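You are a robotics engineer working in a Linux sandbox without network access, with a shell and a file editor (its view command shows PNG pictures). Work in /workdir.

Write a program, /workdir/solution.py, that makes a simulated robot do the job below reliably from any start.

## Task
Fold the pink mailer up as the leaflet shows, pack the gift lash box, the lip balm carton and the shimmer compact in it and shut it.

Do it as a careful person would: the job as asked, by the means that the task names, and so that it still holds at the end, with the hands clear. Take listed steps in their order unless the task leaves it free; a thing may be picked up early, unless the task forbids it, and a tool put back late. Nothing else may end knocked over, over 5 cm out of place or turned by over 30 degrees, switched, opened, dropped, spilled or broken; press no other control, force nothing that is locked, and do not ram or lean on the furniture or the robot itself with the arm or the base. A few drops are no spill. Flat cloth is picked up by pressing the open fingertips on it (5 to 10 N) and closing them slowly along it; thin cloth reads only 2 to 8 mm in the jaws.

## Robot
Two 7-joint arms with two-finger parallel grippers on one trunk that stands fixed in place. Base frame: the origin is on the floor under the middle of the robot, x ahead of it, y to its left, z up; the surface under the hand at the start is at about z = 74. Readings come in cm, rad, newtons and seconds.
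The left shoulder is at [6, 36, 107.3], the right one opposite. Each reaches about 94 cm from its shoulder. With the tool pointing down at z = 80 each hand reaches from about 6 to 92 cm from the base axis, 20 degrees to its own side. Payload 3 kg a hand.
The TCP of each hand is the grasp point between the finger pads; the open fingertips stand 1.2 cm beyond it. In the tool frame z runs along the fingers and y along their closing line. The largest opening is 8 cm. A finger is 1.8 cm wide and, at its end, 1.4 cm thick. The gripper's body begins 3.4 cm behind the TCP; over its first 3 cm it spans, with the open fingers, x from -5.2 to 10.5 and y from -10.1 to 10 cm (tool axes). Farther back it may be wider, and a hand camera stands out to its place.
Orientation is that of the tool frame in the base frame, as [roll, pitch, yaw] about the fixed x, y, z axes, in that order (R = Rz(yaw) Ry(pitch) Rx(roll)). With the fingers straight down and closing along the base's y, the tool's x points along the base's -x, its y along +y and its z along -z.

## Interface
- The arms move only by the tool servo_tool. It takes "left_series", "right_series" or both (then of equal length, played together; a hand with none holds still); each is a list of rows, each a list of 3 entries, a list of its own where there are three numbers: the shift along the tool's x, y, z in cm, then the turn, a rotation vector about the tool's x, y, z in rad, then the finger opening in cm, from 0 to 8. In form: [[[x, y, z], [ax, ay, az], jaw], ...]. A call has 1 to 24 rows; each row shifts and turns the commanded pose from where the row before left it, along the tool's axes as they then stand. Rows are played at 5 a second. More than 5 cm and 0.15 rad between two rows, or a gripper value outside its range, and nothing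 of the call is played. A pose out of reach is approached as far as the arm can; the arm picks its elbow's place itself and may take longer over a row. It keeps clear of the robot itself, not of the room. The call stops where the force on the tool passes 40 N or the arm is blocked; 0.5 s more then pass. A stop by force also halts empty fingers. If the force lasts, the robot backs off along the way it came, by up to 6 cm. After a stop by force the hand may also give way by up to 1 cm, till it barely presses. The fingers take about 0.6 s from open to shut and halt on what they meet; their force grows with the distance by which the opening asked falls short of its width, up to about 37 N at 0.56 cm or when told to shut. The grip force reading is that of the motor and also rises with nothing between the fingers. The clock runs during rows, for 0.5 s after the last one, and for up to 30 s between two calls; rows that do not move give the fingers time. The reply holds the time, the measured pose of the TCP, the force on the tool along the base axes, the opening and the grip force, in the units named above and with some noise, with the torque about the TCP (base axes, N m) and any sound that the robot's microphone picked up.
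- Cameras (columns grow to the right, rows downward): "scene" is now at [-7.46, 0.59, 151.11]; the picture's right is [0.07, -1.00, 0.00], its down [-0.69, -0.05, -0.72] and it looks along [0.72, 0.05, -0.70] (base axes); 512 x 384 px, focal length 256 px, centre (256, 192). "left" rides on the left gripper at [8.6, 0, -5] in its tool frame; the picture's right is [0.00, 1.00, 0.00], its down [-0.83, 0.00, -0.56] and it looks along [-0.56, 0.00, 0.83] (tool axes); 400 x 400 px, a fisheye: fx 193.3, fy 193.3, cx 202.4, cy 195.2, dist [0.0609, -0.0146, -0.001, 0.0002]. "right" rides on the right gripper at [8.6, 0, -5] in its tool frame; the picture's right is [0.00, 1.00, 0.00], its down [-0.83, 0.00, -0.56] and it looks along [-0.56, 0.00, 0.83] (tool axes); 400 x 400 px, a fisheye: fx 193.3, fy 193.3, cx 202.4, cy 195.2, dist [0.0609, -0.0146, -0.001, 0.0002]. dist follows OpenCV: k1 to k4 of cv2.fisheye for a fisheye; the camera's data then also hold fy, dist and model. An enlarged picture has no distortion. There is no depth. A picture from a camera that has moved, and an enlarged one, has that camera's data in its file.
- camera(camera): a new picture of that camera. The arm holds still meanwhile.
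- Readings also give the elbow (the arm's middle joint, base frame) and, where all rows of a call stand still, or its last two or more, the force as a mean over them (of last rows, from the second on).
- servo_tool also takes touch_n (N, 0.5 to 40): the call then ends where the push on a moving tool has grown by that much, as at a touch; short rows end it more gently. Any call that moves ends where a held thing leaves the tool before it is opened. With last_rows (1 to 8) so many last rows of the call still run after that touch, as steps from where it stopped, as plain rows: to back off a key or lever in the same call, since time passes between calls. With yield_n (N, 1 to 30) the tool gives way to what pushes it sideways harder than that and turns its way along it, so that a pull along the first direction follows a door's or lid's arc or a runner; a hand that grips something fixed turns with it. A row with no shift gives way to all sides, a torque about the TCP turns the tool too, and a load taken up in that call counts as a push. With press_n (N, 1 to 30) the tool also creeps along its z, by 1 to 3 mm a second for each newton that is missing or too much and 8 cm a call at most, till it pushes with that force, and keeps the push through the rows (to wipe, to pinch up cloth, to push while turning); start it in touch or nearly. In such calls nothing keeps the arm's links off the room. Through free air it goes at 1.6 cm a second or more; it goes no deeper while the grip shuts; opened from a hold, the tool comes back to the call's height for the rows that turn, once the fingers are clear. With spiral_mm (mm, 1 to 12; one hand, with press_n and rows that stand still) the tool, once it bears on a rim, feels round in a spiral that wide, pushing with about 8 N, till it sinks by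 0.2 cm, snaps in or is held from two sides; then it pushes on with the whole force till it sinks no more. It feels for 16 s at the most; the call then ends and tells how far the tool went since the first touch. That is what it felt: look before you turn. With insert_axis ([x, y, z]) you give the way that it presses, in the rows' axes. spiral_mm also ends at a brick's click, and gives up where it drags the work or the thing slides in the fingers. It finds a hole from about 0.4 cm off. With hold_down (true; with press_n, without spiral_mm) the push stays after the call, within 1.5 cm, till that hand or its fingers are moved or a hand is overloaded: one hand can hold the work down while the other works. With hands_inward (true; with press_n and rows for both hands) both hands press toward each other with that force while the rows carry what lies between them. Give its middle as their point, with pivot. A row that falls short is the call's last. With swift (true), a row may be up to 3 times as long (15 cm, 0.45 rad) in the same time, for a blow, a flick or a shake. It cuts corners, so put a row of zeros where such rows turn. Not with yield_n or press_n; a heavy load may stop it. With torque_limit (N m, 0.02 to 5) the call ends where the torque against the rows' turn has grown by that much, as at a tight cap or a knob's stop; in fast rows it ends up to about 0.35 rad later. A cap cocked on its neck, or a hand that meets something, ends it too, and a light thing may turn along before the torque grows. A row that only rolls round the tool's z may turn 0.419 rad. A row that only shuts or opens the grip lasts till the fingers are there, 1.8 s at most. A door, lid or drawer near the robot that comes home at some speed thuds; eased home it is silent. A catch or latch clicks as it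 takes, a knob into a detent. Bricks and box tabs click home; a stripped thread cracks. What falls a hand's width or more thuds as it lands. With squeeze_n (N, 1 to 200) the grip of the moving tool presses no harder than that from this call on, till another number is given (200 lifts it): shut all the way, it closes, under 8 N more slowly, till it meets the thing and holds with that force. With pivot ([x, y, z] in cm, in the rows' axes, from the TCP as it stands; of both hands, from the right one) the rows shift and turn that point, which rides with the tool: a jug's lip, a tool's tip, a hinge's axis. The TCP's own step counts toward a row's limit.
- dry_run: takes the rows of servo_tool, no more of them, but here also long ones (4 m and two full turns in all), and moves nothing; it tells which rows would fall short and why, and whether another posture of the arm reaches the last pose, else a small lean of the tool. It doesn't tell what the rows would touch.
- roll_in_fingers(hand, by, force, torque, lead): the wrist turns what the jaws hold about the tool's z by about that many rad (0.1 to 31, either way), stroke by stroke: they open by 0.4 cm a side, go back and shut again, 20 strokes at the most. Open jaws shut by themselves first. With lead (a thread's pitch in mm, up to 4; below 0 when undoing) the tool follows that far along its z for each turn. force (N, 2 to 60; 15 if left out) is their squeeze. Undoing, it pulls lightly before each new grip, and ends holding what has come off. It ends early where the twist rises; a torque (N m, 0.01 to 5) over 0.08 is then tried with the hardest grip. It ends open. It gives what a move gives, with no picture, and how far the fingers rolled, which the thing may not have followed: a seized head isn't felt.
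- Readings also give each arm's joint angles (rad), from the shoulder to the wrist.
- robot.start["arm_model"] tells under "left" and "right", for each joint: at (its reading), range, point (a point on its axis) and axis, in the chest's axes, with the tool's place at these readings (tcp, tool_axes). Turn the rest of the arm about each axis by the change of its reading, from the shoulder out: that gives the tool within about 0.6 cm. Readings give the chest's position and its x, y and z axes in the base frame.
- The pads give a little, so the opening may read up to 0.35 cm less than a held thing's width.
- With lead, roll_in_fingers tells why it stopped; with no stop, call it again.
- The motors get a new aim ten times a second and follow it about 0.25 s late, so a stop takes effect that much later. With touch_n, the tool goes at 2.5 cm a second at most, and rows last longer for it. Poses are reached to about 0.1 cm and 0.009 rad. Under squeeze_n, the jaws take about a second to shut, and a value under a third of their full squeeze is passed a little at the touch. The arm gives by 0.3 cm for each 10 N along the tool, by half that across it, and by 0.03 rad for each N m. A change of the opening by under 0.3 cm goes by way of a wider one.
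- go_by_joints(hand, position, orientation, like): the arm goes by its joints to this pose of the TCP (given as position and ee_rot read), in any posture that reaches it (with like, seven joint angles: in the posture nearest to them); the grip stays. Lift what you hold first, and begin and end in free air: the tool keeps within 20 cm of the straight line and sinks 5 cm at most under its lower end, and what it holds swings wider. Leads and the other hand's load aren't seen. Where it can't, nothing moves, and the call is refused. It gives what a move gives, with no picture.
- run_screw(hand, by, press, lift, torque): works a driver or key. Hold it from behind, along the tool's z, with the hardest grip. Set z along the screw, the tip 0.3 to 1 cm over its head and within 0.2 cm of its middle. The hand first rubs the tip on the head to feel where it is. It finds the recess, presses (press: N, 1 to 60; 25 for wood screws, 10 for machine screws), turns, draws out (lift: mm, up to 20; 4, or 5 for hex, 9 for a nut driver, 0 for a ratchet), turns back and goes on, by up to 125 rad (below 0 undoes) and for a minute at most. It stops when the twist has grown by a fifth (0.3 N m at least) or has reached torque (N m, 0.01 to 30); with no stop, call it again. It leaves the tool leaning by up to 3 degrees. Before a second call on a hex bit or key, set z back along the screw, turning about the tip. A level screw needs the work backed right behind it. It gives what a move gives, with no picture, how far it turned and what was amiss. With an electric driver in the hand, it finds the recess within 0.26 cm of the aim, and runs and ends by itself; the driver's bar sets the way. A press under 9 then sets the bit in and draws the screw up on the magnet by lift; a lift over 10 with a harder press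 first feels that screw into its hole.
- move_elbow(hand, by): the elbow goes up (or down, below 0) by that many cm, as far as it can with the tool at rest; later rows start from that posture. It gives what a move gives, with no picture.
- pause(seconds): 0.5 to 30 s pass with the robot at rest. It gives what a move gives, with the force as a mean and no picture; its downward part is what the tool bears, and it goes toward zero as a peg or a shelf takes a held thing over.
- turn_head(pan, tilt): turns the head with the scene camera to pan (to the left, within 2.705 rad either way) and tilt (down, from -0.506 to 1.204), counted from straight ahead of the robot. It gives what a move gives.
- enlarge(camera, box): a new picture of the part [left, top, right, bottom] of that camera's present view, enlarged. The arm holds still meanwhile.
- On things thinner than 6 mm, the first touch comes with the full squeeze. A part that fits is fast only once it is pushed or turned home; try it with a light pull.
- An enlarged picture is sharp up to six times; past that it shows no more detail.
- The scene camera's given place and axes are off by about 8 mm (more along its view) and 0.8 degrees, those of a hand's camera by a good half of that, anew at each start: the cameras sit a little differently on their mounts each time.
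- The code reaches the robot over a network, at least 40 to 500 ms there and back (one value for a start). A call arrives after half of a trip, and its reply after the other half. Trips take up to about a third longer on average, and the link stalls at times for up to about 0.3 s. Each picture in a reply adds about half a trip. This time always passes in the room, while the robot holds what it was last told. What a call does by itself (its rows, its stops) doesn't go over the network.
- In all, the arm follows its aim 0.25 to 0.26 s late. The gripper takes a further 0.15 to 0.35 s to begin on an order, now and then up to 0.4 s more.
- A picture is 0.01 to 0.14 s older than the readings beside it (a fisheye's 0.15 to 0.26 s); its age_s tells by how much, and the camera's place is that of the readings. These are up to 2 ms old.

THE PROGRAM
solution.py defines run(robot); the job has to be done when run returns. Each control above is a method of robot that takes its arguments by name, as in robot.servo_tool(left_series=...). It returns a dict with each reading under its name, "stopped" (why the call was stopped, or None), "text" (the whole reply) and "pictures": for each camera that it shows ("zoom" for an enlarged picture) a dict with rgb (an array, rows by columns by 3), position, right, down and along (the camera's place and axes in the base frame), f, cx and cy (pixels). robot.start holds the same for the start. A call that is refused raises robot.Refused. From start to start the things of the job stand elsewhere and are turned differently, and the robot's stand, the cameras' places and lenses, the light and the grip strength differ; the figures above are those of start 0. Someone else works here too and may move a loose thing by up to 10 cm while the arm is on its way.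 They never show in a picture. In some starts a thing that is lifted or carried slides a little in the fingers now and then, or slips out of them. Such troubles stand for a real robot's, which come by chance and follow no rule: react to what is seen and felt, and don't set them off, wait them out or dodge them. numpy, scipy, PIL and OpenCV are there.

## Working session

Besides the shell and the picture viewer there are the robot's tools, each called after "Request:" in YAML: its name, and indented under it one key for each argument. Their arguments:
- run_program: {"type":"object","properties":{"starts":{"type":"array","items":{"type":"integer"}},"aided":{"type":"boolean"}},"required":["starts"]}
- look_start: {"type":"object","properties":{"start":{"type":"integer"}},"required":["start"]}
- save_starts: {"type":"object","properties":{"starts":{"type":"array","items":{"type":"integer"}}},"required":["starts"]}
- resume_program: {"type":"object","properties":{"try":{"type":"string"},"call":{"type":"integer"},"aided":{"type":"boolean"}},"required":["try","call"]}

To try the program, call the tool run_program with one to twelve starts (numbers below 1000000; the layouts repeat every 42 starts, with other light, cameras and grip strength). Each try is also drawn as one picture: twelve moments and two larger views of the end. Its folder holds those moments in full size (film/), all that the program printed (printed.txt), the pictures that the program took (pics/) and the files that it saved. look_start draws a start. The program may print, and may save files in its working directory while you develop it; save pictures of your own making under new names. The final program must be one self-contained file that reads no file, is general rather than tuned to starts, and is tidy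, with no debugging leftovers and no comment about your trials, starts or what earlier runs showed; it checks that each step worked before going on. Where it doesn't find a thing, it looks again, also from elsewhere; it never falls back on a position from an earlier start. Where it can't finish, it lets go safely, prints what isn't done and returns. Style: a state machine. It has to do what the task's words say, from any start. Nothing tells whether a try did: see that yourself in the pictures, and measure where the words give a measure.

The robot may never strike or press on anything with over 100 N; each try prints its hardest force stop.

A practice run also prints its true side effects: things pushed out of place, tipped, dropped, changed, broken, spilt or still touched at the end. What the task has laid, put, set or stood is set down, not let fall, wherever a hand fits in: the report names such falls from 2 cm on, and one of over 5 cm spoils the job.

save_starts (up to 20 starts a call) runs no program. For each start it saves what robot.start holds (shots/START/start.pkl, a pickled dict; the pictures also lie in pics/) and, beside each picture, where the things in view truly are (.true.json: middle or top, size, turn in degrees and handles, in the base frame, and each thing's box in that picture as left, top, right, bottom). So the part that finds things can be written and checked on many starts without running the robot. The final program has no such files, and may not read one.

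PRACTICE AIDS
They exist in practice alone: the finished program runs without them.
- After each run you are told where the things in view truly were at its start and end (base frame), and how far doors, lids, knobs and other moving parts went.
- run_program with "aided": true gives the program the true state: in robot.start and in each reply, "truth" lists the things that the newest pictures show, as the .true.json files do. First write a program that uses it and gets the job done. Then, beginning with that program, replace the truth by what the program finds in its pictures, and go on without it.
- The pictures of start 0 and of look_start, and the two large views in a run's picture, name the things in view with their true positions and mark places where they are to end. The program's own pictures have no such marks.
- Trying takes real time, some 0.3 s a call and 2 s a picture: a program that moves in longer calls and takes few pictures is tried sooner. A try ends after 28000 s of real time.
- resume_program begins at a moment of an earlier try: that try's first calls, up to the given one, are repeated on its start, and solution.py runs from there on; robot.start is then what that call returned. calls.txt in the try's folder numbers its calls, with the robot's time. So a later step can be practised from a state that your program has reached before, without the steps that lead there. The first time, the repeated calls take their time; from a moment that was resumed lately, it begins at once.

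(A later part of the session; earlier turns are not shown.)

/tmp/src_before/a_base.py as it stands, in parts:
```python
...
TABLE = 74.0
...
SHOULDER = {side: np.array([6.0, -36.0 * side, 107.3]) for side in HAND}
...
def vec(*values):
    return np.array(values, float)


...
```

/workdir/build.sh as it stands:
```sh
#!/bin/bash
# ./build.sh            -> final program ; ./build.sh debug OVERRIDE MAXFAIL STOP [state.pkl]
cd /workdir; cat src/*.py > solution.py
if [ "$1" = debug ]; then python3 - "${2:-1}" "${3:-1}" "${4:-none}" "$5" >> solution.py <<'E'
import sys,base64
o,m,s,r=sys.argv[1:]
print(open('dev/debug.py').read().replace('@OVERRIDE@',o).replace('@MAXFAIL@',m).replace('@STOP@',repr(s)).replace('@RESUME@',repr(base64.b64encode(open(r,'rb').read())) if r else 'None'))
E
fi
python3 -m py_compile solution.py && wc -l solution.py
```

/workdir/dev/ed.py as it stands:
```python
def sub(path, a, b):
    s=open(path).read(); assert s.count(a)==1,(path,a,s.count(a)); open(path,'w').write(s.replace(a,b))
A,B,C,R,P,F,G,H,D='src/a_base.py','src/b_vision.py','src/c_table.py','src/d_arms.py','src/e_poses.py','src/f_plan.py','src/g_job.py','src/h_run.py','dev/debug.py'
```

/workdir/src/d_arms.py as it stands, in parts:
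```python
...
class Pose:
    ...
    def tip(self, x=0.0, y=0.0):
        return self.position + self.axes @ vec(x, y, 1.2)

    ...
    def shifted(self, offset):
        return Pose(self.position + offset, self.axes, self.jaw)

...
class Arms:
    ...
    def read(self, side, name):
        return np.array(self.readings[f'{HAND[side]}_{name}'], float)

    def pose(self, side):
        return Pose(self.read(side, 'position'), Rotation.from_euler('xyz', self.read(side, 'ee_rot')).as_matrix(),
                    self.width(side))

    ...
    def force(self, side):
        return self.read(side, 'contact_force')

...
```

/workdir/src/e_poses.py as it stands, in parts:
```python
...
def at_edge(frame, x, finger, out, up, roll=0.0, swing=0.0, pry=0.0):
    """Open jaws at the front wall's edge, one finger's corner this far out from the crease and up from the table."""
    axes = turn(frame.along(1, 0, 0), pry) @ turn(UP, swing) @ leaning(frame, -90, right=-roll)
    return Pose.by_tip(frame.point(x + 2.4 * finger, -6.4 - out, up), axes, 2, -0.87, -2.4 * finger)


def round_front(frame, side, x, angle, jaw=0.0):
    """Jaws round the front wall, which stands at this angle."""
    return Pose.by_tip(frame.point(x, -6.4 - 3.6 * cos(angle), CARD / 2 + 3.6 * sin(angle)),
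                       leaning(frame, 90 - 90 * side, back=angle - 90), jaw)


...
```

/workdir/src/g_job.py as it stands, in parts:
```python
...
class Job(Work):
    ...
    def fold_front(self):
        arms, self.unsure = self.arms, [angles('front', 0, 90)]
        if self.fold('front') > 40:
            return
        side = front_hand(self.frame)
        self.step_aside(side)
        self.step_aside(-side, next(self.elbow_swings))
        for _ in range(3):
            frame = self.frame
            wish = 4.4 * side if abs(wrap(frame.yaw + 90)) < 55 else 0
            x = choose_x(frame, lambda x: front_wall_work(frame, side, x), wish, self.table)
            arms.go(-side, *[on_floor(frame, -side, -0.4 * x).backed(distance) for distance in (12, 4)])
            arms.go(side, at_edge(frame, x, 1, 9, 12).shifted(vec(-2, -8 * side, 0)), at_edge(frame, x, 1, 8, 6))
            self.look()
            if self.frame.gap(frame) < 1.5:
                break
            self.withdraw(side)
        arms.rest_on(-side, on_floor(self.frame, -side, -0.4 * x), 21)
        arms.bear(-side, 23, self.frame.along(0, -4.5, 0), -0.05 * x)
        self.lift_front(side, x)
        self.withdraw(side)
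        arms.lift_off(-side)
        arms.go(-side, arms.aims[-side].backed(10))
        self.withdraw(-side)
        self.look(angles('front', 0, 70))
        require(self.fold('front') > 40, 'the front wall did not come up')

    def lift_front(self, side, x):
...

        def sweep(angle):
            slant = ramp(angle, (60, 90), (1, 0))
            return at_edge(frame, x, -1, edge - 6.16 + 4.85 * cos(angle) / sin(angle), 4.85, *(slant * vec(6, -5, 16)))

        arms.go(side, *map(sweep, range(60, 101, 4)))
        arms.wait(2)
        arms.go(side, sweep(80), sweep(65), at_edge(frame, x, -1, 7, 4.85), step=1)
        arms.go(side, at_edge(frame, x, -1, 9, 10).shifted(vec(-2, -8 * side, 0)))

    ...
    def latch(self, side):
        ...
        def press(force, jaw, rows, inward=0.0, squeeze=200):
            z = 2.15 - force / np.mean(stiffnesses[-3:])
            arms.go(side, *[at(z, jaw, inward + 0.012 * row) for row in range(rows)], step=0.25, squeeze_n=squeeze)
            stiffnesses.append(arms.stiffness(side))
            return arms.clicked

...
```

```bash
cd /workdir && python3 - <<'E'
exec(open('dev/ed.py').read())
sub(G,"""            z = 2.15 - force / np.mean(stiffnesses[-3:])
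""","""            felt = arms.pose(side).tip()[2] - TABLE - 0.08 if arms.force(side)[2] > 12 else 0
            z = max(felt, 2.15) - force / np.mean(stiffnesses[-3:])
""")
sub(G,"at_edge(frame, x, 1, 9, 12).shifted(vec(-2, -8 * side, 0)), at_edge","toward_own_side(at_edge(frame, x, 1, 9, 12), side), at_edge")
sub(G,"at_edge(frame, x, -1, 9, 10).shifted(vec(-2, -8 * side, 0)))","toward_own_side(at_edge(frame, x, -1, 9, 10), side))")
sub(P,"""def round_front(frame, side, x, angle, jaw=0.0):""","""def toward_own_side(pose, side):
    \"\"\"A pose moved away from the other hand, but no closer to its shoulder than the elbow can bend.\"\"\"
    moved = pose.shifted(vec(-2, -8 * side, 0))
    return moved.shifted(vec(max(0, 33 - np.hypot(*(moved.position - SHOULDER[side])[:2])), 0, 0))


def round_front(frame, side, x, angle, jaw=0.0):""")
E
FRONT=1 N=4 python3 dev/mock.py 38 12 7 46,26,-122 | cut -c1-160;  ./build.sh debug 0 14 none
```

```text
38 (50,18,-107) t95 n34 gj4
      lift_front:249 gap 0.4 gap 3.6 [3 2] L[-0.4  0.3  0.5  2.6 -0.5  0.3  0.4] R[ 1.1  1.  -0.5  1.6  1.3  1.  -2.2]
12 (53,27,-149) t110 n34 gj6
      lift_front:249 gap 2.6 gap 1.4 [2 1] L[ 0.2  0.3 -0.1  2.6  0.1  0.3 -1. ] R[ 1.   1.2 -0.4  1.1  1.2  1.  -2. ]
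      lift_front:251 gap 2.3 gap 1.7 [2 1] L[ 0.1  0.3 -0.   2.6  0.2  0.3 -1.2] R[ 1.   1.2 -0.4  1.1  1.2  1.  -2. ]
      lift_front:227 gap 0.4 gap 3.6 [1 1] L[ 0.1  0.4 -0.1  2.6  0.4  0.1 -1.3] R[ 1.   1.2 -0.4  1.1  1.2  1.  -2. ]
      lift_front:234 gap 0.3 gap 3.7 [1 1] L[ 0.1  0.4 -0.1  2.6  0.4  0.1 -1.3] R[ 1.   1.2 -0.4  1.1  1.2  1.  -2. ]
7 (52,6,-105) t103 n33 gj6
      fold_front:207r lim -0.0 [ 2.9 -1.1 -2.2  1.9 -0.3  0.6 -1.6]
      lift_off:194r lim -0.0 [ 2.9 -1.1 -2.3  1.9 -0.3  0.6 -1.6]
46,26,-122 (46,26,-122) t96 n34 gj4
      fold_front:202l lim -0.0 [-0.2 -0.1  0.   3.   0.   0.3 -0.8]
2038 solution.py
```

Request:
run_program:
  starts: [80,44,60,63,66,69,70,71,78,79,96,133]
  aided: true

```text
start 80: the program ran to its end; ended at 1032 s after 522 calls; force stops 2, the hardest at 40 N; side effects: none; picture: runs/074_start80/film.png
truly, at the start (base frame, cm): pink mailer middle [50.2, 17.9, 74.2], turned -107.0 degrees; gift lash box middle [54.4, -27.9, 75.4], turned -80.0 degrees; pink mailer inside top [50.6, 17.8, 74.3], turned -107.0 degrees; lip balm carton middle [53.0, -19.2, 75.4], turned -80.0 degrees; shimmer compact middle [51.5, -10.5, 75.4], turned -170.0 degrees; pink mailer front wall middle [41.1, 20.7, 74.2], turned to -0.0 degrees (shut 90.0, open 0.0); pink mailer left outer wall middle [54.1, 30.8, 74.2], turned to -0.0 degrees (shut 90.0, open 0.0); pink mailer left front ear middle [44.9, 33.0, 74.2], turned to -0.0 degrees (shut 90.0, open 0.0); gift board middle [53.0, -19.2, 74.3], turned -170.0 degrees; pink mailer left wall top middle [55.2, 34.2, 74.2], turned to 0.0 degrees (shut 90.0, open 0.0); pink mailer back wall middle [59.3, 15.1, 74.2], turned to -0.0 degrees (shut 90.0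, open 0.0); pink mailer left back ear middle [63.0, 27.5, 74.2], turned to 0.0 degrees (shut 90.0, open 0.0); pink mailer left inner wall middle [56.2, 37.4, 74.2], turned to 0.0 degrees (shut 90.0, open 0.0); pink mailer right front ear middle [37.4, 8.4, 74.2], turned to -0.0 degrees (shut 90.0, open 0.0); pink mailer right outer wall middle [46.3, 5.0, 74.2], turned to -0.0 degrees (shut 90.0, open 0.0); pink mailer right back ear middle [55.4, 2.9, 74.2], turned to -0.0 degrees (shut 90.0, open 0.0)
truly, at the end (base frame, cm): pink mailer middle [51.8, 14.7, 74.1], turned -89.0 degrees; pink mailer left wall top middle [51.6, 24.7, 80.5], turned to 87.7 degrees (shut 90.0, open 0.0); pink mailer left front ear middle [47.8, 24.6, 77.4], turned to 89.5 degrees (shut 90.0, open 0.0); pink mailer left outer wall middle [51.6, 25.0, 77.3], turned to 89.6 degrees (shut 90.0, open 0.0); pink mailer left inner wall middle [51.6, 24.3, 77.4], turned to 91.6 degrees (shut 90.0, open 0.0); pink mailer lid middle [51.8, 14.7, 80.2], turned to 90.9 degrees (shut 90.0, open 0.0)
truly, parts that move: pink mailer front wall turns from 90 (shut) to 0 (open) degrees: -0 at the start, -0 to 97.8 on the way, 85.1 at the end; pink mailer left outer wall turns from 90 (shut) to 0 (open) degrees: -0 at the start, -0.5 to 90.4 on the way, 89.6 at the end; pink mailer left front ear turns from 90 (shut) to 0 (open) degrees: -0 at the start, -0 to 157.2 on the way, 89.5 at the end; pink mailer left wall top turns from 90 (shut) to 0 (open) degrees: 0 at the start, 0 to 97.9 on the way, 87.7 at the end; pink mailer back wall turns from 90 (shut) to 0 (open) degrees: -0 at the start, -0.1 to 153.4 on the way, 91.2 at the end; pink mailer left back ear turns from 90 (shut) to 0 (open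) degrees: 0 at the start, -48.6 to 146 on the way, 89.6 at the end; pink mailer left inner wall turns from 90 (shut) to 0 (open) degrees: 0 at the start, 0 to 109.8 on the way, 91.6 at the end; pink mailer right front ear turns from 90 (shut) to 0 (open) degrees: -0 at the start, -0.1 to 158.4 on the way, 89.5 at the end

start 44: the program ran to its end; ended at 914 s after 458 calls; force stops 0; side effects: none; picture: runs/074_start44/film.png
truly, at the start (base frame, cm): pink mailer middle [54.4, 25.4, 74.1], turned -91.0 degrees; gift lash box middle [56.0, -25.9, 75.4], turned -152.0 degrees; pink mailer inside top [54.8, 25.4, 74.3], turned -91.0 degrees; lip balm carton middle [63.7, -21.8, 75.4], turned -152.0 degrees; shimmer compact middle [71.5, -17.6, 75.4], turned 118.0 degrees; pink mailer front wall middle [44.8, 25.6, 74.1], turned to 0.0 degrees (shut 90.0, open 0.0); gift board middle [63.7, -21.8, 74.3], turned 118.0 degrees; pink mailer back wall middle [63.9, 25.2, 74.1], turned to -0.0 degrees (shut 90.0, open 0.0); pink mailer right outer wall middle [54.1, 11.9, 74.1], turned to 0.0 degrees (shut 90.0, open 0.0); pink mailer right front ear middle [44.7, 12.8, 74.1], turned to -0.0 degrees (shut 90.0, open 0.0); pink mailer left outer wall middle [54.6, 38.9, 74.1], turned to 0.0 degrees (shut 90.0, open 0.0); pink mailer left front ear middle [45.2, 38.5, 74.1], turned to -0.0 degrees (shut 90.0, open 0.0); pink mailer right wall top middle [54.0, 8.4, 74.1], turned to 0.0 degrees (shut 90.0, open 0.0); pink mailer right back ear middle [63.5, 12.4, 74.1], turned to 0.0 degrees (shut 90.0, open 0.0); pink mailer left wall top middle [54.7, 42.4, 74.1], turned to 0.0 degrees (shut 90.0, open 0.0); pink mailer left back ear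 middle [64.1, 38.1, 74.1], turned to 0.0 degrees (shut 90.0, open 0.0)
truly, at the end (base frame, cm): pink mailer middle [52.1, 21.9, 74.1], turned -90.0 degrees; pink mailer left wall top middle [52.1, 32.0, 80.5], turned to 89.8 degrees (shut 90.0, open 0.0); pink mailer left outer wall middle [52.1, 32.3, 77.3], turned to 89.6 degrees (shut 90.0, open 0.0); pink mailer left inner wall middle [52.1, 31.6, 77.4], turned to 89.6 degrees (shut 90.0, open 0.0); pink mailer front wall middle [45.5, 21.9, 77.3], turned to 85.6 degrees (shut 90.0, open 0.0); pink mailer lid middle [52.2, 21.9, 80.2], turned to 91.2 degrees (shut 90.0, open 0.0); pink mailer tuck flap middle [46.0, 21.9, 77.2], turned to 88.3 degrees (shut 90.0, open 0.0); pink mailer back wall middle [58.5, 21.9, 77.3], turned to 90.9 degrees (shut 90.0, open 0.0)
truly, parts that move: pink mailer front wall turns from 90 (shut) to 0 (open) degrees: 0 at the start, 0 to 98 on the way, 85.6 at the end; pink mailer back wall turns from 90 (shut) to 0 (open) degrees: -0 at the start, -0 to 149.6 on the way, 90.9 at the end; pink mailer right outer wall turns from 90 (shut) to 0 (open) degrees: 0 at the start, -0.1 to 90.4 on the way, 89.6 at the end; pink mailer right front ear turns from 90 (shut) to 0 (open) degrees: -0 at the start, -0 to 157.3 on the way, 89.5 at the end; pink mailer left outer wall turns from 90 (shut) to 0 (open) degrees: 0 at the start, -4.4 to 90.4 on the way, 89.6 at the end; pink mailer left front ear turns from 90 (shut) to 0 (open) degrees: -0 at the start, -0 to 158.4 on the way, 89.5 at the end; pink mailer right wall top turns from 90 (shut) to 0 (open) degrees: 0 at the start, -0.4 to 89.1 on the way, 85.5 at the end; pink mailer right back ear turns from 90 (shut) to 0 (open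) degrees: 0 at the start, -34.2 to 146.3 on the way, 89.6 at the end

start 60: the program ran to its end; ended at 957 s after 487 calls; force stops 0; side effects: none; picture: runs/074_start60/film.png
truly, at the start (base frame, cm): pink mailer middle [49.2, 9.3, 74.1], turned -86.0 degrees; gift lash box middle [71.4, -10.6, 75.4], turned 91.0 degrees; pink mailer inside top [49.6, 9.4, 74.3], turned -86.0 degrees; lip balm carton middle [71.6, -19.4, 75.4], turned 91.0 degrees; shimmer compact middle [71.8, -28.2, 75.4], turned 1.0 degrees; pink mailer left outer wall middle [48.2, 22.8, 74.1], turned to 0.0 degrees (shut 90.0, open 0.0); pink mailer left back ear middle [57.7, 22.8, 74.1], turned to 0.0 degrees (shut 90.0, open 0.0); pink mailer back wall middle [58.7, 10.0, 74.1], turned to -0.0 degrees (shut 90.0, open 0.0); pink mailer left wall top middle [48.0, 26.3, 74.1], turned to 0.0 degrees (shut 90.0, open 0.0); gift board middle [71.6, -19.4, 74.3], turned 1.0 degrees; pink mailer left inner wall middle [47.7, 29.7, 74.1], turned to 0.0 degrees (shut 90.0, open 0.0); pink mailer left front ear middle [38.9, 21.5, 74.1], turned to -0.0 degrees (shut 90.0, open 0.0); pink mailer right inner wall middle [50.7, -11.0, 74.1], turned to 0.0 degrees (shut 90.0, open 0.0); pink mailer front wall middle [39.7, 8.6, 74.1], turned to 0.0 degrees (shut 90.0, open 0.0); pink mailer left lid wing middle [67.4, 22.2, 74.1], turned to 0.0 degrees (shut 90.0, open 0.0); pink mailer lid middle [68.1, 10.7, 74.1], turned to -0.0 degrees (shut 90.0, open 0.0)
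truly, at the end (base frame, cm): pink mailer middle [51.8, 22.0, 74.1], turned -91.0 degrees; pink mailer left wall top middle [51.9, 32.0, 80.5], turned to 87.9 degrees (shut 90.0, open 0.0); pink mailer left outer wall middle [51.9, 32.4, 77.3], turned to 89.6 degrees (shut 90.0, open 0.0); pink mailer left inner wall middle [51.9, 31.7, 77.4], turned to 91.4 degrees (shut 90.0, open 0.0); pink mailer front wall middle [45.2, 22.1, 77.3], turned to 87.0 degrees (shut 90.0, open 0.0); pink mailer lid middle [52.0, 22.0, 80.2], turned to 93.0 degrees (shut 90.0, open 0.0); pink mailer tuck flap middle [45.7, 22.1, 77.2], turned to 86.4 degrees (shut 90.0, open 0.0); pink mailer back wall middle [58.2, 21.9, 77.3], turned to 89.1 degrees (shut 90.0, open 0.0)
truly, parts that move: pink mailer left outer wall turns from 90 (shut) to 0 (open) degrees: 0 at the start, -0.2 to 90.4 on the way, 89.6 at the end; pink mailer left back ear turns from 90 (shut) to 0 (open) degrees: 0 at the start, -45.6 to 147.3 on the way, 89.6 at the end; pink mailer back wall turns from 90 (shut) to 0 (open) degrees: -0 at the start, -0 to 152.6 on the way, 89.1 at the end; pink mailer left wall top turns from 90 (shut) to 0 (open) degrees: 0 at the start, 0 to 97.9 on the way, 87.9 at the end; pink mailer left inner wall turns from 90 (shut) to 0 (open) degrees: 0 at the start, 0 to 110.9 on the way, 91.4 at the end; pink mailer left front ear turns from 90 (shut) to 0 (open) degrees: -0 at the start, -0 to 157 on the way, 89.5 at the end; pink mailer right inner wall turns from 90 (shut) to 0 (open) degrees: 0 at the start, 0 to 118.8 on the way, 96.5 at the end; pink mailer front wall turns from 90 (shut) to 0 (open) degrees: 0 at the start, 0 to 100 on the way, 87 at the end

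start 63: the program ran to its end; ended at 789 s after 432 calls; force stops 1, the hardest at 40 N; side effects: none; picture: runs/074_start63/film.png
truly, at the start (base frame, cm): pink mailer middle [45.1, 13.5, 74.1], turned -39.0 degrees; gift lash box middle [52.5, -23.9, 75.4], turned 81.0 degrees; pink mailer inside top [45.3, 13.8, 74.3], turned -39.0 degrees; lip balm carton middle [51.1, -32.6, 75.4], turned 81.0 degrees; shimmer compact middle [49.7, -41.3, 75.4], turned -9.0 degrees; gift board middle [51.1, -32.6, 74.3], turned -9.0 degrees; pink mailer right outer wall middle [55.5, 4.9, 74.1], turned to 0.0 degrees (shut 90.0, open 0.0); pink mailer right back ear middle [61.0, 12.6, 74.1], turned to 0.0 degrees (shut 90.0, open 0.0); pink mailer back wall middle [51.1, 20.9, 74.1], turned to -0.0 degrees (shut 90.0, open 0.0); pink mailer right wall top middle [58.2, 2.7, 74.1], turned to 0.0 degrees (shut 90.0, open 0.0); pink mailer right inner wall middle [60.9, 0.5, 74.1], turned to 0.0 degrees (shut 90.0, open 0.0); pink mailer right front ear middle [49.0, -2.0, 74.1], turned to -0.0 degrees (shut 90.0, open 0.0); pink mailer right lid wing middle [66.1, 20.9, 74.1], turned to 0.0 degrees (shut 90.0, open 0.0); pink mailer front wall middle [39.0, 6.1, 74.1], turned to 0.0 degrees (shut 90.0, open 0.0); pink mailer lid middle [57.1, 28.1, 74.1], turned to 0.0 degrees (shut 90.0, open 0.0); pink mailer left back ear middle [41.1, 28.9, 74.1], turned to 0.0 degrees (shut 90.0, open 0.0)
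truly, at the end (base frame, cm): pink mailer middle [52.7, 21.9, 74.1], turned -91.0 degrees; pink mailer left wall top middle [52.9, 31.9, 80.4], turned to 91.4 degrees (shut 90.0, open 0.0); pink mailer left front ear middle [49.1, 31.9, 77.4], turned to 89.5 degrees (shut 90.0, open 0.0); pink mailer left outer wall middle [52.9, 32.2, 77.3], turned to 89.6 degrees (shut 90.0, open 0.0); pink mailer left inner wall middle [52.9, 31.5, 77.3], turned to 88.0 degrees (shut 90.0, open 0.0); gift board middle [51.1, -32.6, 74.3], turned -9.0 degrees; pink mailer front wall middle [46.1, 22.0, 77.3], turned to 85.9 degrees (shut 90.0, open 0.0); pink mailer tuck flap middle [46.6, 22.0, 77.2], turned to 88.5 degrees (shut 90.0, open 0.0); pink mailer lid middle [52.7, 21.9, 80.2], turned to 91.0 degrees (shut 90.0, open 0.0); pink mailer back wall middle [59.0, 21.8, 77.3], turned to 91.1 degrees (shut 90.0, open 0.0)
truly, parts that move: pink mailer right outer wall turns from 90 (shut) to 0 (open) degrees: 0 at the start, -0.7 to 90.4 on the way, 89.6 at the end; pink mailer right back ear turns from 90 (shut) to 0 (open) degrees: 0 at the start, -45.6 to 147.9 on the way, 89.6 at the end; pink mailer back wall turns from 90 (shut) to 0 (open) degrees: -0 at the start, -0 to 152.6 on the way, 91.1 at the end; pink mailer right wall top turns from 90 (shut) to 0 (open) degrees: 0 at the start, 0 to 87.6 on the way, 85.8 at the end; pink mailer right inner wall turns from 90 (shut) to 0 (open) degrees: 0 at the start, 0 to 117.7 on the way, 93.6 at the end; pink mailer right front ear turns from 90 (shut) to 0 (open) degrees: -0 at the start, -0 to 156.7 on the way, 89.5 at the end; pink mailer right lid wing turns from 90 (shut) to 0 (open) degrees: 0 at the start, 0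 to 172 on the way, 94.6 at the end; pink mailer front wall turns from 90 (shut) to 0 (open) degrees: 0 at the start, 0 to 98.7 on the way, 85.9 at the end

start 66: the program ran to its end; ended at 1101 s after 544 calls; force stops 0; side effects: none; picture: runs/074_start66/film.png
truly, at the start (base frame, cm): pink mailer middle [54.6, 9.5, 74.1], turned -55.0 degrees; gift lash box middle [46.5, -20.4, 75.4], turned 98.0 degrees; pink mailer inside top [54.9, 9.8, 74.3], turned -55.0 degrees; lip balm carton middle [47.7, -29.1, 75.4], turned 98.0 degrees; shimmer compact middle [48.9, -37.8, 75.4], turned 8.0 degrees; gift board middle [47.7, -29.1, 74.3], turned 8.0 degrees; pink mailer back wall middle [62.4, 15.1, 74.1], turned to -0.0 degrees (shut 90.0, open 0.0); pink mailer lid middle [70.0, 20.5, 74.1], turned to 0.0 degrees (shut 90.0, open 0.0); pink mailer left lid wing middle [63.4, 30.0, 74.1], turned to 0.0 degrees (shut 90.0, open 0.0); pink mailer left back ear middle [54.8, 25.5, 74.1], turned to 0.0 degrees (shut 90.0, open 0.0); pink mailer right lid wing middle [76.8, 11.2, 74.1], turned to 0.0 degrees (shut 90.0, open 0.0); pink mailer tuck flap middle [77.3, 25.8, 74.1], turned to -0.0 degrees (shut 90.0, open 0.0); pink mailer right back ear middle [69.7, 4.5, 74.1], turned to 0.0 degrees (shut 90.0, open 0.0); pink mailer left outer wall middle [46.7, 20.5, 74.1], turned to 0.0 degrees (shut 90.0, open 0.0); pink mailer right outer wall middle [62.4, -1.5, 74.1], turned to 0.0 degrees (shut 90.0, open 0.0); pink mailer left wall top middle [44.7, 23.4, 74.1], turned to 0.0 degrees (shut 90.0, open 0.0)
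truly, at the end (base frame, cm): pink mailer middle [51.9, 22.2, 74.1], turned -91.0 degrees; pink mailer left wall top middle [52.0, 32.2, 80.5], turned to 87.3 degrees (shut 90.0, open 0.0); pink mailer left outer wall middle [52.0, 32.6, 77.3], turned to 89.6 degrees (shut 90.0, open 0.0); pink mailer left inner wall middle [52.0, 31.8, 77.4], turned to 92.0 degrees (shut 90.0, open 0.0); pink mailer left lid wing middle [52.0, 31.2, 77.9], turned to 94.9 degrees (shut 90.0, open 0.0); gift board middle [47.7, -29.1, 74.3], turned 8.0 degrees; pink mailer front wall middle [45.3, 22.3, 77.3], turned to 86.8 degrees (shut 90.0, open 0.0); pink mailer lid middle [51.9, 22.2, 80.2], turned to 91.1 degrees (shut 90.0, open 0.0); pink mailer tuck flap middle [45.7, 22.3, 77.2], turned to 88.4 degrees (shut 90.0, open 0.0); pink mailer back wall middle [58.2, 22.1, 77.3], turned to 90.9 degrees (shut 90.0, open 0.0)
truly, parts that move: pink mailer back wall turns from 90 (shut) to 0 (open) degrees: -0 at the start, -0 to 150.8 on the way, 90.9 at the end; pink mailer lid turns from 90 (shut) to 0 (open) degrees: 0 at the start, -3.4 to 91.2 on the way, 91.1 at the end; pink mailer left lid wing turns from 90 (shut) to 0 (open) degrees: 0 at the start, 0 to 172 on the way, 94.9 at the end; pink mailer left back ear turns from 90 (shut) to 0 (open) degrees: 0 at the start, -39.1 to 146.8 on the way, 89.6 at the end; pink mailer right lid wing turns from 90 (shut) to 0 (open) degrees: 0 at the start, 0 to 172 on the way, 89.1 at the end; pink mailer tuck flap turns from 90 (shut) to 0 (open) degrees: -0 at the start, -0 to 117.9 on the way, 88.4 at the end; pink mailer right back ear turns from 90 (shut) to 0 (open) degrees: 0 at the start, -39.1 to 149.7 on the way, 89.6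 at the end; pink mailer left outer wall turns from 90 (shut) to 0 (open) degrees: 0 at the start, 0 to 90.4 on the way, 89.6 at the end

start 69: the program ran to its end; ended at 788 s after 432 calls; force stops 0; side effects: none; picture: runs/074_start69/film.png
truly, at the start (base frame, cm): pink mailer middle [55.0, 7.5, 74.1], turned -87.0 degrees; gift lash box middle [57.3, -27.9, 75.4], turned 118.0 degrees; pink mailer inside top [55.4, 7.5, 74.3], turned -87.0 degrees; lip balm carton middle [61.5, -35.7, 75.4], turned 118.0 degrees; shimmer compact middle [65.6, -43.4, 75.4], turned 28.0 degrees; gift board middle [61.5, -35.7, 74.3], turned 28.0 degrees; pink mailer left outer wall middle [54.2, 21.0, 74.1], turned to 0.0 degrees (shut 90.0, open 0.0); pink mailer front wall middle [45.4, 7.0, 74.1], turned to 0.0 degrees (shut 90.0, open 0.0); pink mailer left front ear middle [44.8, 19.8, 74.1], turned to -0.0 degrees (shut 90.0, open 0.0); pink mailer left wall top middle [54.0, 24.5, 74.1], turned to 0.0 degrees (shut 90.0, open 0.0); pink mailer back wall middle [64.5, 8.1, 74.1], turned to -0.0 degrees (shut 90.0, open 0.0); pink mailer left back ear middle [63.6, 20.9, 74.1], turned to 0.0 degrees (shut 90.0, open 0.0); pink mailer left inner wall middle [53.8, 27.9, 74.1], turned to 0.0 degrees (shut 90.0, open 0.0); pink mailer right outer wall middle [55.7, -6.0, 74.1], turned to 0.0 degrees (shut 90.0, open 0.0); pink mailer right front ear middle [46.3, -5.8, 74.1], turned to -0.0 degrees (shut 90.0, open 0.0); pink mailer right back ear middle [65.1, -4.8, 74.1], turned to 0.0 degrees (shut 90.0, open 0.0)
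truly, at the end (base frame, cm): pink mailer middle [52.1, 14.9, 74.1], turned -91.0 degrees; pink mailer left wall top middle [52.3, 24.9, 80.5], turned to 88.4 degrees (shut 90.0, open 0.0); pink mailer left outer wall middle [52.3, 25.3, 77.3], turned to 89.6 degrees (shut 90.0, open 0.0); pink mailer left inner wall middle [52.3, 24.6, 77.4], turned to 91.0 degrees (shut 90.0, open 0.0); gift board middle [61.5, -35.7, 74.3], turned 28.0 degrees
truly, parts that move: pink mailer left outer wall turns from 90 (shut) to 0 (open) degrees: 0 at the start, 0 to 90.5 on the way, 89.6 at the end; pink mailer front wall turns from 90 (shut) to 0 (open) degrees: 0 at the start, 0 to 96.1 on the way, 87.8 at the end; pink mailer left front ear turns from 90 (shut) to 0 (open) degrees: -0 at the start, -0 to 157.3 on the way, 89.5 at the end; pink mailer left wall top turns from 90 (shut) to 0 (open) degrees: 0 at the start, 0 to 97.9 on the way, 88.4 at the end; pink mailer back wall turns from 90 (shut) to 0 (open) degrees: -0 at the start, -0 to 152 on the way, 89.8 at the end; pink mailer left back ear turns from 90 (shut) to 0 (open) degrees: 0 at the start, -43.3 to 146.7 on the way, 89.6 at the end; pink mailer left inner wall turns from 90 (shut) to 0 (open) degrees: 0 at the start, 0 to 108.5 on the way, 91 at the end; pink mailer right outer wall turns from 90 (shut) to 0 (open) degrees: 0 at the start, -0.7 to 90.4 on the way, 89.6 at the end

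start 70: the program ran to its end; ended at 920 s after 430 calls; force stops 0; side effects: none; picture: runs/074_start70/film.png
truly, at the start (base frame, cm): pink mailer middle [50.6, 15.9, 74.1], turned -84.0 degrees; gift lash box middle [37.9, -28.3, 75.4], turned 137.0 degrees; pink mailer inside top [51.0, 15.9, 74.3], turned -84.0 degrees; lip balm carton middle [44.3, -34.3, 75.4], turned 137.0 degrees; shimmer compact middle [50.8, -40.3, 75.4], turned 47.0 degrees; gift board middle [44.3, -34.3, 74.3], turned 47.0 degrees; pink mailer right front ear middle [42.5, 2.1, 74.1], turned to -0.0 degrees (shut 90.0, open 0.0); pink mailer front wall middle [41.1, 14.9, 74.1], turned to 0.0 degrees (shut 90.0, open 0.0); pink mailer right outer wall middle [52.0, 2.5, 74.1], turned to 0.0 degrees (shut 90.0, open 0.0); pink mailer right wall top middle [52.3, -1.0, 74.1], turned to 0.0 degrees (shut 90.0, open 0.0); pink mailer right inner wall middle [52.7, -4.4, 74.1], turned to 0.0 degrees (shut 90.0, open 0.0); pink mailer right back ear middle [61.3, 4.1, 74.1], turned to 0.0 degrees (shut 90.0, open 0.0); pink mailer left front ear middle [39.9, 27.7, 74.1], turned to -0.0 degrees (shut 90.0, open 0.0); pink mailer back wall middle [60.1, 16.9, 74.1], turned to -0.0 degrees (shut 90.0, open 0.0); pink mailer left outer wall middle [49.2, 29.3, 74.1], turned to 0.0 degrees (shut 90.0, open 0.0); pink mailer left wall top middle [48.9, 32.8, 74.1], turned to 0.0 degrees (shut 90.0, open 0.0)
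truly, at the end (base frame, cm): pink mailer middle [50.3, 21.9, 74.1], turned -90.0 degrees; pink mailer left wall top middle [50.4, 31.9, 80.5], turned to 89.1 degrees (shut 90.0, open 0.0); pink mailer left front ear middle [46.6, 31.9, 77.4], turned to 89.6 degrees (shut 90.0, open 0.0); gift board middle [44.3, -34.3, 74.3], turned 47.0 degrees; pink mailer left outer wall middle [50.4, 32.2, 77.3], turned to 89.6 degrees (shut 90.0, open 0.0); pink mailer left inner wall middle [50.4, 31.5, 77.4], turned to 90.3 degrees (shut 90.0, open 0.0); pink mailer lid middle [50.5, 21.9, 80.2], turned to 91.8 degrees (shut 90.0, open 0.0); pink mailer front wall middle [43.7, 21.9, 77.3], turned to 85.2 degrees (shut 90.0, open 0.0); pink mailer tuck flap middle [44.2, 21.9, 77.2], turned to 87.6 degrees (shut 90.0, open 0.0); pink mailer back wall middle [56.7, 21.9, 77.3], turned to 90.3 degrees (shut 90.0, open 0.0)
truly, parts that move: pink mailer right front ear turns from 90 (shut) to 0 (open) degrees: -0 at the start, -0 to 154.4 on the way, 89.5 at the end; pink mailer front wall turns from 90 (shut) to 0 (open) degrees: 0 at the start, 0 to 96.9 on the way, 85.2 at the end; pink mailer right outer wall turns from 90 (shut) to 0 (open) degrees: 0 at the start, -0.2 to 90.4 on the way, 89.6 at the end; pink mailer right wall top turns from 90 (shut) to 0 (open) degrees: 0 at the start, -0.2 to 88.7 on the way, 85.8 at the end; pink mailer right inner wall turns from 90 (shut) to 0 (open) degrees: 0 at the start, 0 to 118.9 on the way, 93.5 at the end; pink mailer right back ear turns from 90 (shut) to 0 (open) degrees: 0 at the start, -44.9 to 146.1 on the way, 89.6 at the end; pink mailer left front ear turns from 90 (shut) to 0 (open) degrees: -0 at the start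, -0 to 160.1 on the way, 89.6 at the end; pink mailer back wall turns from 90 (shut) to 0 (open) degrees: -0 at the start, -0 to 152.4 on the way, 90.3 at the end

start 71: the program ran to its end; ended at 893 s after 484 calls; force stops 1, the hardest at 40 N; side effects: none; picture: runs/074_start71/film.png
truly, at the start (base frame, cm): pink mailer middle [43.3, 26.2, 74.1], turned -84.0 degrees; gift lash box middle [36.5, -24.2, 75.4], turned 165.0 degrees; pink mailer inside top [43.7, 26.3, 74.3], turned -84.0 degrees; lip balm carton middle [45.0, -26.4, 75.4], turned 165.0 degrees; shimmer compact middle [53.5, -28.7, 75.4], turned 75.0 degrees; gift board middle [45.0, -26.4, 74.3], turned 75.0 degrees; pink mailer back wall middle [52.9, 27.3, 74.1], turned to -0.0 degrees (shut 90.0, open 0.0); pink mailer lid middle [62.2, 28.3, 74.1], turned to 0.0 degrees (shut 90.0, open 0.0); pink mailer right back ear middle [54.1, 14.5, 74.1], turned to 0.0 degrees (shut 90.0, open 0.0); pink mailer right lid wing middle [63.6, 16.9, 74.1], turned to 0.0 degrees (shut 90.0, open 0.0); pink mailer left back ear middle [51.3, 40.0, 74.1], turned to 0.0 degrees (shut 90.0, open 0.0); pink mailer left lid wing middle [61.0, 39.8, 74.1], turned to 0.0 degrees (shut 90.0, open 0.0); pink mailer right outer wall middle [44.8, 12.8, 74.1], turned to 0.0 degrees (shut 90.0, open 0.0); pink mailer tuck flap middle [71.1, 29.3, 74.1], turned to -0.0 degrees (shut 90.0, open 0.0); pink mailer left outer wall middle [41.8, 39.6, 74.1], turned to 0.0 degrees (shut 90.0, open 0.0); pink mailer right wall top middle [45.2, 9.3, 74.1], turned to 0.0 degrees (shut 90.0, open 0.0)
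truly, at the end (base frame, cm): pink mailer middle [51.9, 15.0, 74.1], turned -91.0 degrees; pink mailer left wall top middle [52.1, 25.0, 80.5], turned to 89.5 degrees (shut 90.0, open 0.0); pink mailer left front ear middle [48.3, 25.0, 77.4], turned to 89.5 degrees (shut 90.0, open 0.0); gift board middle [45.0, -26.4, 74.3], turned 75.0 degrees; pink mailer left outer wall middle [52.1, 25.3, 77.3], turned to 89.6 degrees (shut 90.0, open 0.0); pink mailer left inner wall middle [52.1, 24.6, 77.4], turned to 89.9 degrees (shut 90.0, open 0.0); pink mailer front wall middle [45.2, 15.1, 77.3], turned to 84.6 degrees (shut 90.0, open 0.0); pink mailer lid middle [51.9, 15.0, 80.2], turned to 90.9 degrees (shut 90.0, open 0.0)
truly, parts that move: pink mailer back wall turns from 90 (shut) to 0 (open) degrees: -0 at the start, -0 to 152.1 on the way, 91.2 at the end; pink mailer lid turns from 90 (shut) to 0 (open) degrees: 0 at the start, -2.9 to 91.7 on the way, 90.9 at the end; pink mailer right back ear turns from 90 (shut) to 0 (open) degrees: 0 at the start, -43.8 to 146 on the way, 89.6 at the end; pink mailer right lid wing turns from 90 (shut) to 0 (open) degrees: 0 at the start, -0.1 to 172 on the way, 93.2 at the end; pink mailer left back ear turns from 90 (shut) to 0 (open) degrees: 0 at the start, -43.8 to 147.4 on the way, 89.6 at the end; pink mailer left lid wing turns from 90 (shut) to 0 (open) degrees: 0 at the start, 0 to 172 on the way, 94.4 at the end; pink mailer right outer wall turns from 90 (shut) to 0 (open) degrees: 0 at the start, -0.3 to 90.4 on the way, 89.6 at the end; pink mailer tuck flap turns from 90 (shut) to 0 (open) degrees: -0 at the start, -0 to 112.1 on the way, 88.6 at the end

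start 78: the program ran to its end; ended at 862 s after 424 calls; force stops 0; side effects: none; picture: runs/074_start78/film.png
truly, at the start (base frame, cm): pink mailer middle [47.2, 10.1, 74.1], turned -104.0 degrees; gift lash box middle [61.0, -19.3, 75.4], turned 47.0 degrees; pink mailer inside top [47.5, 10.0, 74.3], turned -104.0 degrees; lip balm carton middle [55.0, -25.7, 75.4], turned 47.0 degrees; shimmer compact middle [49.1, -32.2, 75.4], turned -43.0 degrees; gift board middle [55.0, -25.7, 74.3], turned -43.0 degrees; pink mailer left back ear middle [59.4, 20.3, 74.1], turned to 0.0 degrees (shut 90.0, open 0.0); pink mailer back wall middle [56.4, 7.8, 74.1], turned to -0.0 degrees (shut 90.0, open 0.0); pink mailer left outer wall middle [50.4, 23.2, 74.1], turned to 0.0 degrees (shut 90.0, open 0.0); pink mailer left wall top middle [51.3, 26.6, 74.1], turned to 0.0 degrees (shut 90.0, open 0.0); pink mailer left lid wing middle [68.5, 16.7, 74.1], turned to 0.0 degrees (shut 90.0, open 0.0); pink mailer left inner wall middle [52.1, 29.9, 74.1], turned to 0.0 degrees (shut 90.0, open 0.0); pink mailer lid middle [65.5, 5.5, 74.1], turned to 0.0 degrees (shut 90.0, open 0.0); pink mailer left front ear middle [41.1, 24.9, 74.1], turned to -0.0 degrees (shut 90.0, open 0.0); pink mailer front wall middle [37.9, 12.5, 74.1], turned to 0.0 degrees (shut 90.0, open 0.0); pink mailer right inner wall middle [42.2, -9.7, 74.1], turned to 0.0 degrees (shut 90.0, open 0.0)
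truly, at the end (base frame, cm): pink mailer middle [52.5, 22.0, 74.1], turned -90.0 degrees; pink mailer left wall top middle [52.4, 32.0, 80.5], turned to 88.1 degrees (shut 90.0, open 0.0); pink mailer left outer wall middle [52.4, 32.4, 77.3], turned to 89.6 degrees (shut 90.0, open 0.0); pink mailer left inner wall middle [52.4, 31.7, 77.4], turned to 91.3 degrees (shut 90.0, open 0.0); pink mailer front wall middle [45.9, 22.0, 77.3], turned to 87.1 degrees (shut 90.0, open 0.0); pink mailer lid middle [52.5, 22.0, 80.2], turned to 91.1 degrees (shut 90.0, open 0.0); pink mailer tuck flap middle [46.3, 22.0, 77.2], turned to 88.5 degrees (shut 90.0, open 0.0); gift board middle [55.0, -25.7, 74.3], turned -43.0 degrees; pink mailer back wall middle [58.8, 22.0, 77.3], turned to 91.0 degrees (shut 90.0, open 0.0)
truly, parts that move: pink mailer left back ear turns from 90 (shut) to 0 (open) degrees: 0 at the start, -45.2 to 147 on the way, 89.6 at the end; pink mailer back wall turns from 90 (shut) to 0 (open) degrees: -0 at the start, -0 to 152.4 on the way, 91 at the end; pink mailer left outer wall turns from 90 (shut) to 0 (open) degrees: 0 at the start, 0 to 90.4 on the way, 89.6 at the end; pink mailer left wall top turns from 90 (shut) to 0 (open) degrees: 0 at the start, 0 to 98.6 on the way, 88.1 at the end; pink mailer left lid wing turns from 90 (shut) to 0 (open) degrees: 0 at the start, 0 to 172 on the way, 95 at the end; pink mailer left inner wall turns from 90 (shut) to 0 (open) degrees: 0 at the start, 0 to 109.7 on the way, 91.3 at the end; pink mailer lid turns from 90 (shut) to 0 (open) degrees: 0 at the start, -3.3 to 92.9 on the way, 91.1 at the end; pink mailer left front ear turns from 90 (shut) to 0 (open) degrees: -0 at the start, -0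 to 155.9 on the way, 89.5 at the end

start 79: the program ran to its end; ended at 999 s after 447 calls; force stops 0; side effects: none; picture: runs/074_start79/film.png
truly, at the start (base frame, cm): pink mailer middle [56.9, 7.9, 74.1], turned 43.0 degrees; gift lash box middle [33.4, -15.5, 75.4], turned 123.0 degrees; pink mailer inside top [56.7, 8.1, 74.3], turned 43.0 degrees; lip balm carton middle [38.3, -22.8, 75.4], turned 123.0 degrees; shimmer compact middle [43.1, -30.2, 75.4], turned 33.0 degrees; pink mailer left back ear middle [41.1, 6.0, 74.1], turned to 0.0 degrees (shut 90.0, open 0.0); pink mailer back wall middle [50.4, 14.8, 74.1], turned to -0.0 degrees (shut 90.0, open 0.0); pink mailer left outer wall middle [47.1, -1.4, 74.1], turned to 0.0 degrees (shut 90.0, open 0.0); gift board middle [38.3, -22.8, 74.3], turned 33.0 degrees; pink mailer left wall top middle [44.5, -3.7, 74.1], turned to 0.0 degrees (shut 90.0, open 0.0); pink mailer left lid wing middle [35.5, 13.9, 74.1], turned to 0.0 degrees (shut 90.0, open 0.0); pink mailer lid middle [44.0, 21.7, 74.1], turned to 0.0 degrees (shut 90.0, open 0.0); pink mailer left inner wall middle [42.0, -6.1, 74.1], turned to 0.0 degrees (shut 90.0, open 0.0); pink mailer left front ear middle [54.0, -7.8, 74.1], turned to -0.0 degrees (shut 90.0, open 0.0); pink mailer front wall middle [63.5, 0.9, 74.1], turned to 0.0 degrees (shut 90.0, open 0.0); pink mailer right back ear middle [59.9, 23.5, 74.1], turned to 0.0 degrees (shut 90.0, open 0.0)
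truly, at the end (base frame, cm): pink mailer middle [52.7, 22.0, 74.1], turned -91.0 degrees; pink mailer left wall top middle [52.8, 32.1, 80.5], turned to 88.7 degrees (shut 90.0, open 0.0); pink mailer left outer wall middle [52.8, 32.4, 77.3], turned to 89.6 degrees (shut 90.0, open 0.0); pink mailer left inner wall middle [52.8, 31.7, 77.4], turned to 90.7 degrees (shut 90.0, open 0.0); pink mailer front wall middle [46.2, 22.1, 77.3], turned to 87.1 degrees (shut 90.0, open 0.0); pink mailer tuck flap middle [46.6, 22.1, 77.2], turned to 88.6 degrees (shut 90.0, open 0.0); pink mailer lid middle [52.7, 22.0, 80.2], turned to 90.9 degrees (shut 90.0, open 0.0); gift board middle [38.3, -22.8, 74.3], turned 33.0 degrees; pink mailer back wall middle [59.1, 22.0, 77.3], turned to 91.2 degrees (shut 90.0, open 0.0)
truly, parts that move: pink mailer left back ear turns from 90 (shut) to 0 (open) degrees: 0 at the start, -44.9 to 145.7 on the way, 89.6 at the end; pink mailer back wall turns from 90 (shut) to 0 (open) degrees: -0 at the start, -0 to 152.3 on the way, 91.2 at the end; pink mailer left outer wall turns from 90 (shut) to 0 (open) degrees: 0 at the start, 0 to 90.4 on the way, 89.6 at the end; pink mailer left wall top turns from 90 (shut) to 0 (open) degrees: 0 at the start, 0 to 98 on the way, 88.7 at the end; pink mailer left lid wing turns from 90 (shut) to 0 (open) degrees: 0 at the start, 0 to 172 on the way, 95.7 at the end; pink mailer lid turns from 90 (shut) to 0 (open) degrees: 0 at the start, -2.9 to 90.9 on the way, 90.9 at the end; pink mailer left inner wall turns from 90 (shut) to 0 (open) degrees: 0 at the start, 0 to 109.8 on the way, 90.7 at the end; pink mailer left front ear turns from 90 (shut) to 0 (open) degrees: -0 at the start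, -0 to 156.7 on the way, 89.5 at the end

start 96: the program ran to its end; ended at 853 s after 439 calls; force stops 0; side effects: none; picture: runs/074_start96/film.png
truly, at the start (base frame, cm): pink mailer middle [53.1, 27.4, 74.1], turned -149.0 degrees; gift lash box middle [60.8, -14.3, 75.4], turned 43.0 degrees; pink mailer inside top [53.3, 27.1, 74.3], turned -149.0 degrees; lip balm carton middle [54.3, -20.3, 75.4], turned 43.0 degrees; shimmer compact middle [47.9, -26.2, 75.4], turned -47.0 degrees; gift board middle [54.3, -20.3, 74.3], turned -47.0 degrees; pink mailer left front ear middle [59.2, 42.1, 74.1], turned to -0.0 degrees (shut 90.0, open 0.0); pink mailer left outer wall middle [64.6, 34.4, 74.1], turned to 0.0 degrees (shut 90.0, open 0.0); pink mailer front wall middle [48.2, 35.6, 74.1], turned to 0.0 degrees (shut 90.0, open 0.0); pink mailer left wall top middle [67.6, 36.2, 74.1], turned to 0.0 degrees (shut 90.0, open 0.0); pink mailer left inner wall middle [70.6, 38.0, 74.1], turned to 0.0 degrees (shut 90.0, open 0.0); pink mailer left back ear middle [69.0, 26.0, 74.1], turned to 0.0 degrees (shut 90.0, open 0.0); pink mailer back wall middle [58.1, 19.2, 74.1], turned to -0.0 degrees (shut 90.0, open 0.0); pink mailer right front ear middle [37.2, 28.8, 74.1], turned to -0.0 degrees (shut 90.0, open 0.0); pink mailer right outer wall middle [41.5, 20.4, 74.1], turned to 0.0 degrees (shut 90.0, open 0.0); pink mailer right lid wing middle [53.1, 5.1, 74.1], turned to 0.0 degrees (shut 90.0, open 0.0)
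truly, at the end (base frame, cm): pink mailer middle [52.4, 14.9, 74.1], turned -90.0 degrees; pink mailer left wall top middle [52.3, 24.9, 80.5], turned to 89.0 degrees (shut 90.0, open 0.0); pink mailer left outer wall middle [52.3, 25.3, 77.3], turned to 89.6 degrees (shut 90.0, open 0.0); pink mailer left inner wall middle [52.3, 24.5, 77.4], turned to 90.3 degrees (shut 90.0, open 0.0)
truly, parts that move: pink mailer left front ear turns from 90 (shut) to 0 (open) degrees: -0 at the start, -0 to 157.5 on the way, 89.5 at the end; pink mailer left outer wall turns from 90 (shut) to 0 (open) degrees: 0 at the start, 0 to 90.4 on the way, 89.6 at the end; pink mailer front wall turns from 90 (shut) to 0 (open) degrees: 0 at the start, 0 to 99.1 on the way, 87.5 at the end; pink mailer left wall top turns from 90 (shut) to 0 (open) degrees: 0 at the start, 0 to 98.2 on the way, 89 at the end; pink mailer left inner wall turns from 90 (shut) to 0 (open) degrees: 0 at the start, 0 to 108.1 on the way, 90.3 at the end; pink mailer left back ear turns from 90 (shut) to 0 (open) degrees: 0 at the start, -46.5 to 147.2 on the way, 89.6 at the end; pink mailer back wall turns from 90 (shut) to 0 (open) degrees: -0 at the start, -0 to 152.8 on the way, 91.2 at the end; pink mailer right front ear turns from 90 (shut) to 0 (open) degrees: -0 at the start, -0 to 156.2 on the way, 89.5 at the end

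start 133: the program ran to its end; ended at 806 s after 417 calls; force stops 0; side effects: none; picture: runs/074_start133/film.png
truly, at the start (base frame, cm): pink mailer middle [51.7, 6.2, 74.1], turned -105.0 degrees; gift lash box middle [49.8, -43.5, 75.4], turned -91.0 degrees; pink mailer inside top [52.0, 6.1, 74.3], turned -105.0 degrees; lip balm carton middle [50.1, -34.7, 75.4], turned -91.0 degrees; shimmer compact middle [50.3, -25.9, 75.4], turned 179.0 degrees; gift board middle [50.1, -34.7, 74.3], turned 179.0 degrees; pink mailer back wall middle [60.9, 3.7, 74.1], turned to -0.0 degrees (shut 90.0, open 0.0); pink mailer right outer wall middle [48.1, -6.8, 74.1], turned to 0.0 degrees (shut 90.0, open 0.0); pink mailer right inner wall middle [46.2, -13.5, 74.1], turned to 0.0 degrees (shut 90.0, open 0.0); pink mailer front wall middle [42.5, 8.7, 74.1], turned to 0.0 degrees (shut 90.0, open 0.0); pink mailer right back ear middle [57.3, -8.7, 74.1], turned to 0.0 degrees (shut 90.0, open 0.0); pink mailer right wall top middle [47.1, -10.2, 74.1], turned to 0.0 degrees (shut 90.0, open 0.0); pink mailer left outer wall middle [55.2, 19.2, 74.1], turned to 0.0 degrees (shut 90.0, open 0.0); pink mailer right front ear middle [39.2, -3.7, 74.1], turned to -0.0 degrees (shut 90.0, open 0.0); pink mailer lid middle [69.9, 1.2, 74.1], turned to 0.0 degrees (shut 90.0, open 0.0); pink mailer left back ear middle [64.2, 16.1, 74.1], turned to 0.0 degrees (shut 90.0, open 0.0)
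truly, at the end (base frame, cm): pink mailer middle [50.0, 22.0, 74.1], turned -91.0 degrees; pink mailer left wall top middle [50.3, 32.0, 80.5], turned to 89.0 degrees (shut 90.0, open 0.0); pink mailer left front ear middle [46.5, 32.1, 77.4], turned to 89.5 degrees (shut 90.0, open 0.0); pink mailer left outer wall middle [50.3, 32.3, 77.3], turned to 89.6 degrees (shut 90.0, open 0.0); pink mailer left inner wall middle [50.3, 31.6, 77.4], turned to 90.4 degrees (shut 90.0, open 0.0); gift board middle [50.1, -34.7, 74.3], turned 179.0 degrees; pink mailer lid middle [50.2, 22.0, 80.2], turned to 92.3 degrees (shut 90.0, open 0.0); pink mailer front wall middle [43.4, 22.2, 77.3], turned to 85.2 degrees (shut 90.0, open 0.0); pink mailer tuck flap middle [44.0, 22.1, 77.2], turned to 87.1 degrees (shut 90.0, open 0.0); pink mailer back wall middle [56.5, 21.8, 77.3], turned to 89.9 degrees (shut 90.0, open 0.0)
truly, parts that move: pink mailer back wall turns from 90 (shut) to 0 (open) degrees: -0 at the start, -0 to 152.2 on the way, 89.9 at the end; pink mailer right outer wall turns from 90 (shut) to 0 (open) degrees: 0 at the start, -0.5 to 90.4 on the way, 89.6 at the end; pink mailer right inner wall turns from 90 (shut) to 0 (open) degrees: 0 at the start, 0 to 122 on the way, 94.8 at the end; pink mailer front wall turns from 90 (shut) to 0 (open) degrees: 0 at the start, 0 to 98.7 on the way, 85.2 at the end; pink mailer right back ear turns from 90 (shut) to 0 (open) degrees: 0 at the start, -44.4 to 147.2 on the way, 89.6 at the end; pink mailer right wall top turns from 90 (shut) to 0 (open) degrees: 0 at the start, -0.1 to 87.9 on the way, 84.5 at the end; pink mailer left outer wall turns from 90 (shut) to 0 (open) degrees: 0 at the start, 0 to 90.4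 on the way, 89.6 at the end; pink mailer right front ear turns from 90 (shut) to 0 (open) degrees: -0 at the start, -0 to 156.9 on the way, 89.5 at the end
```

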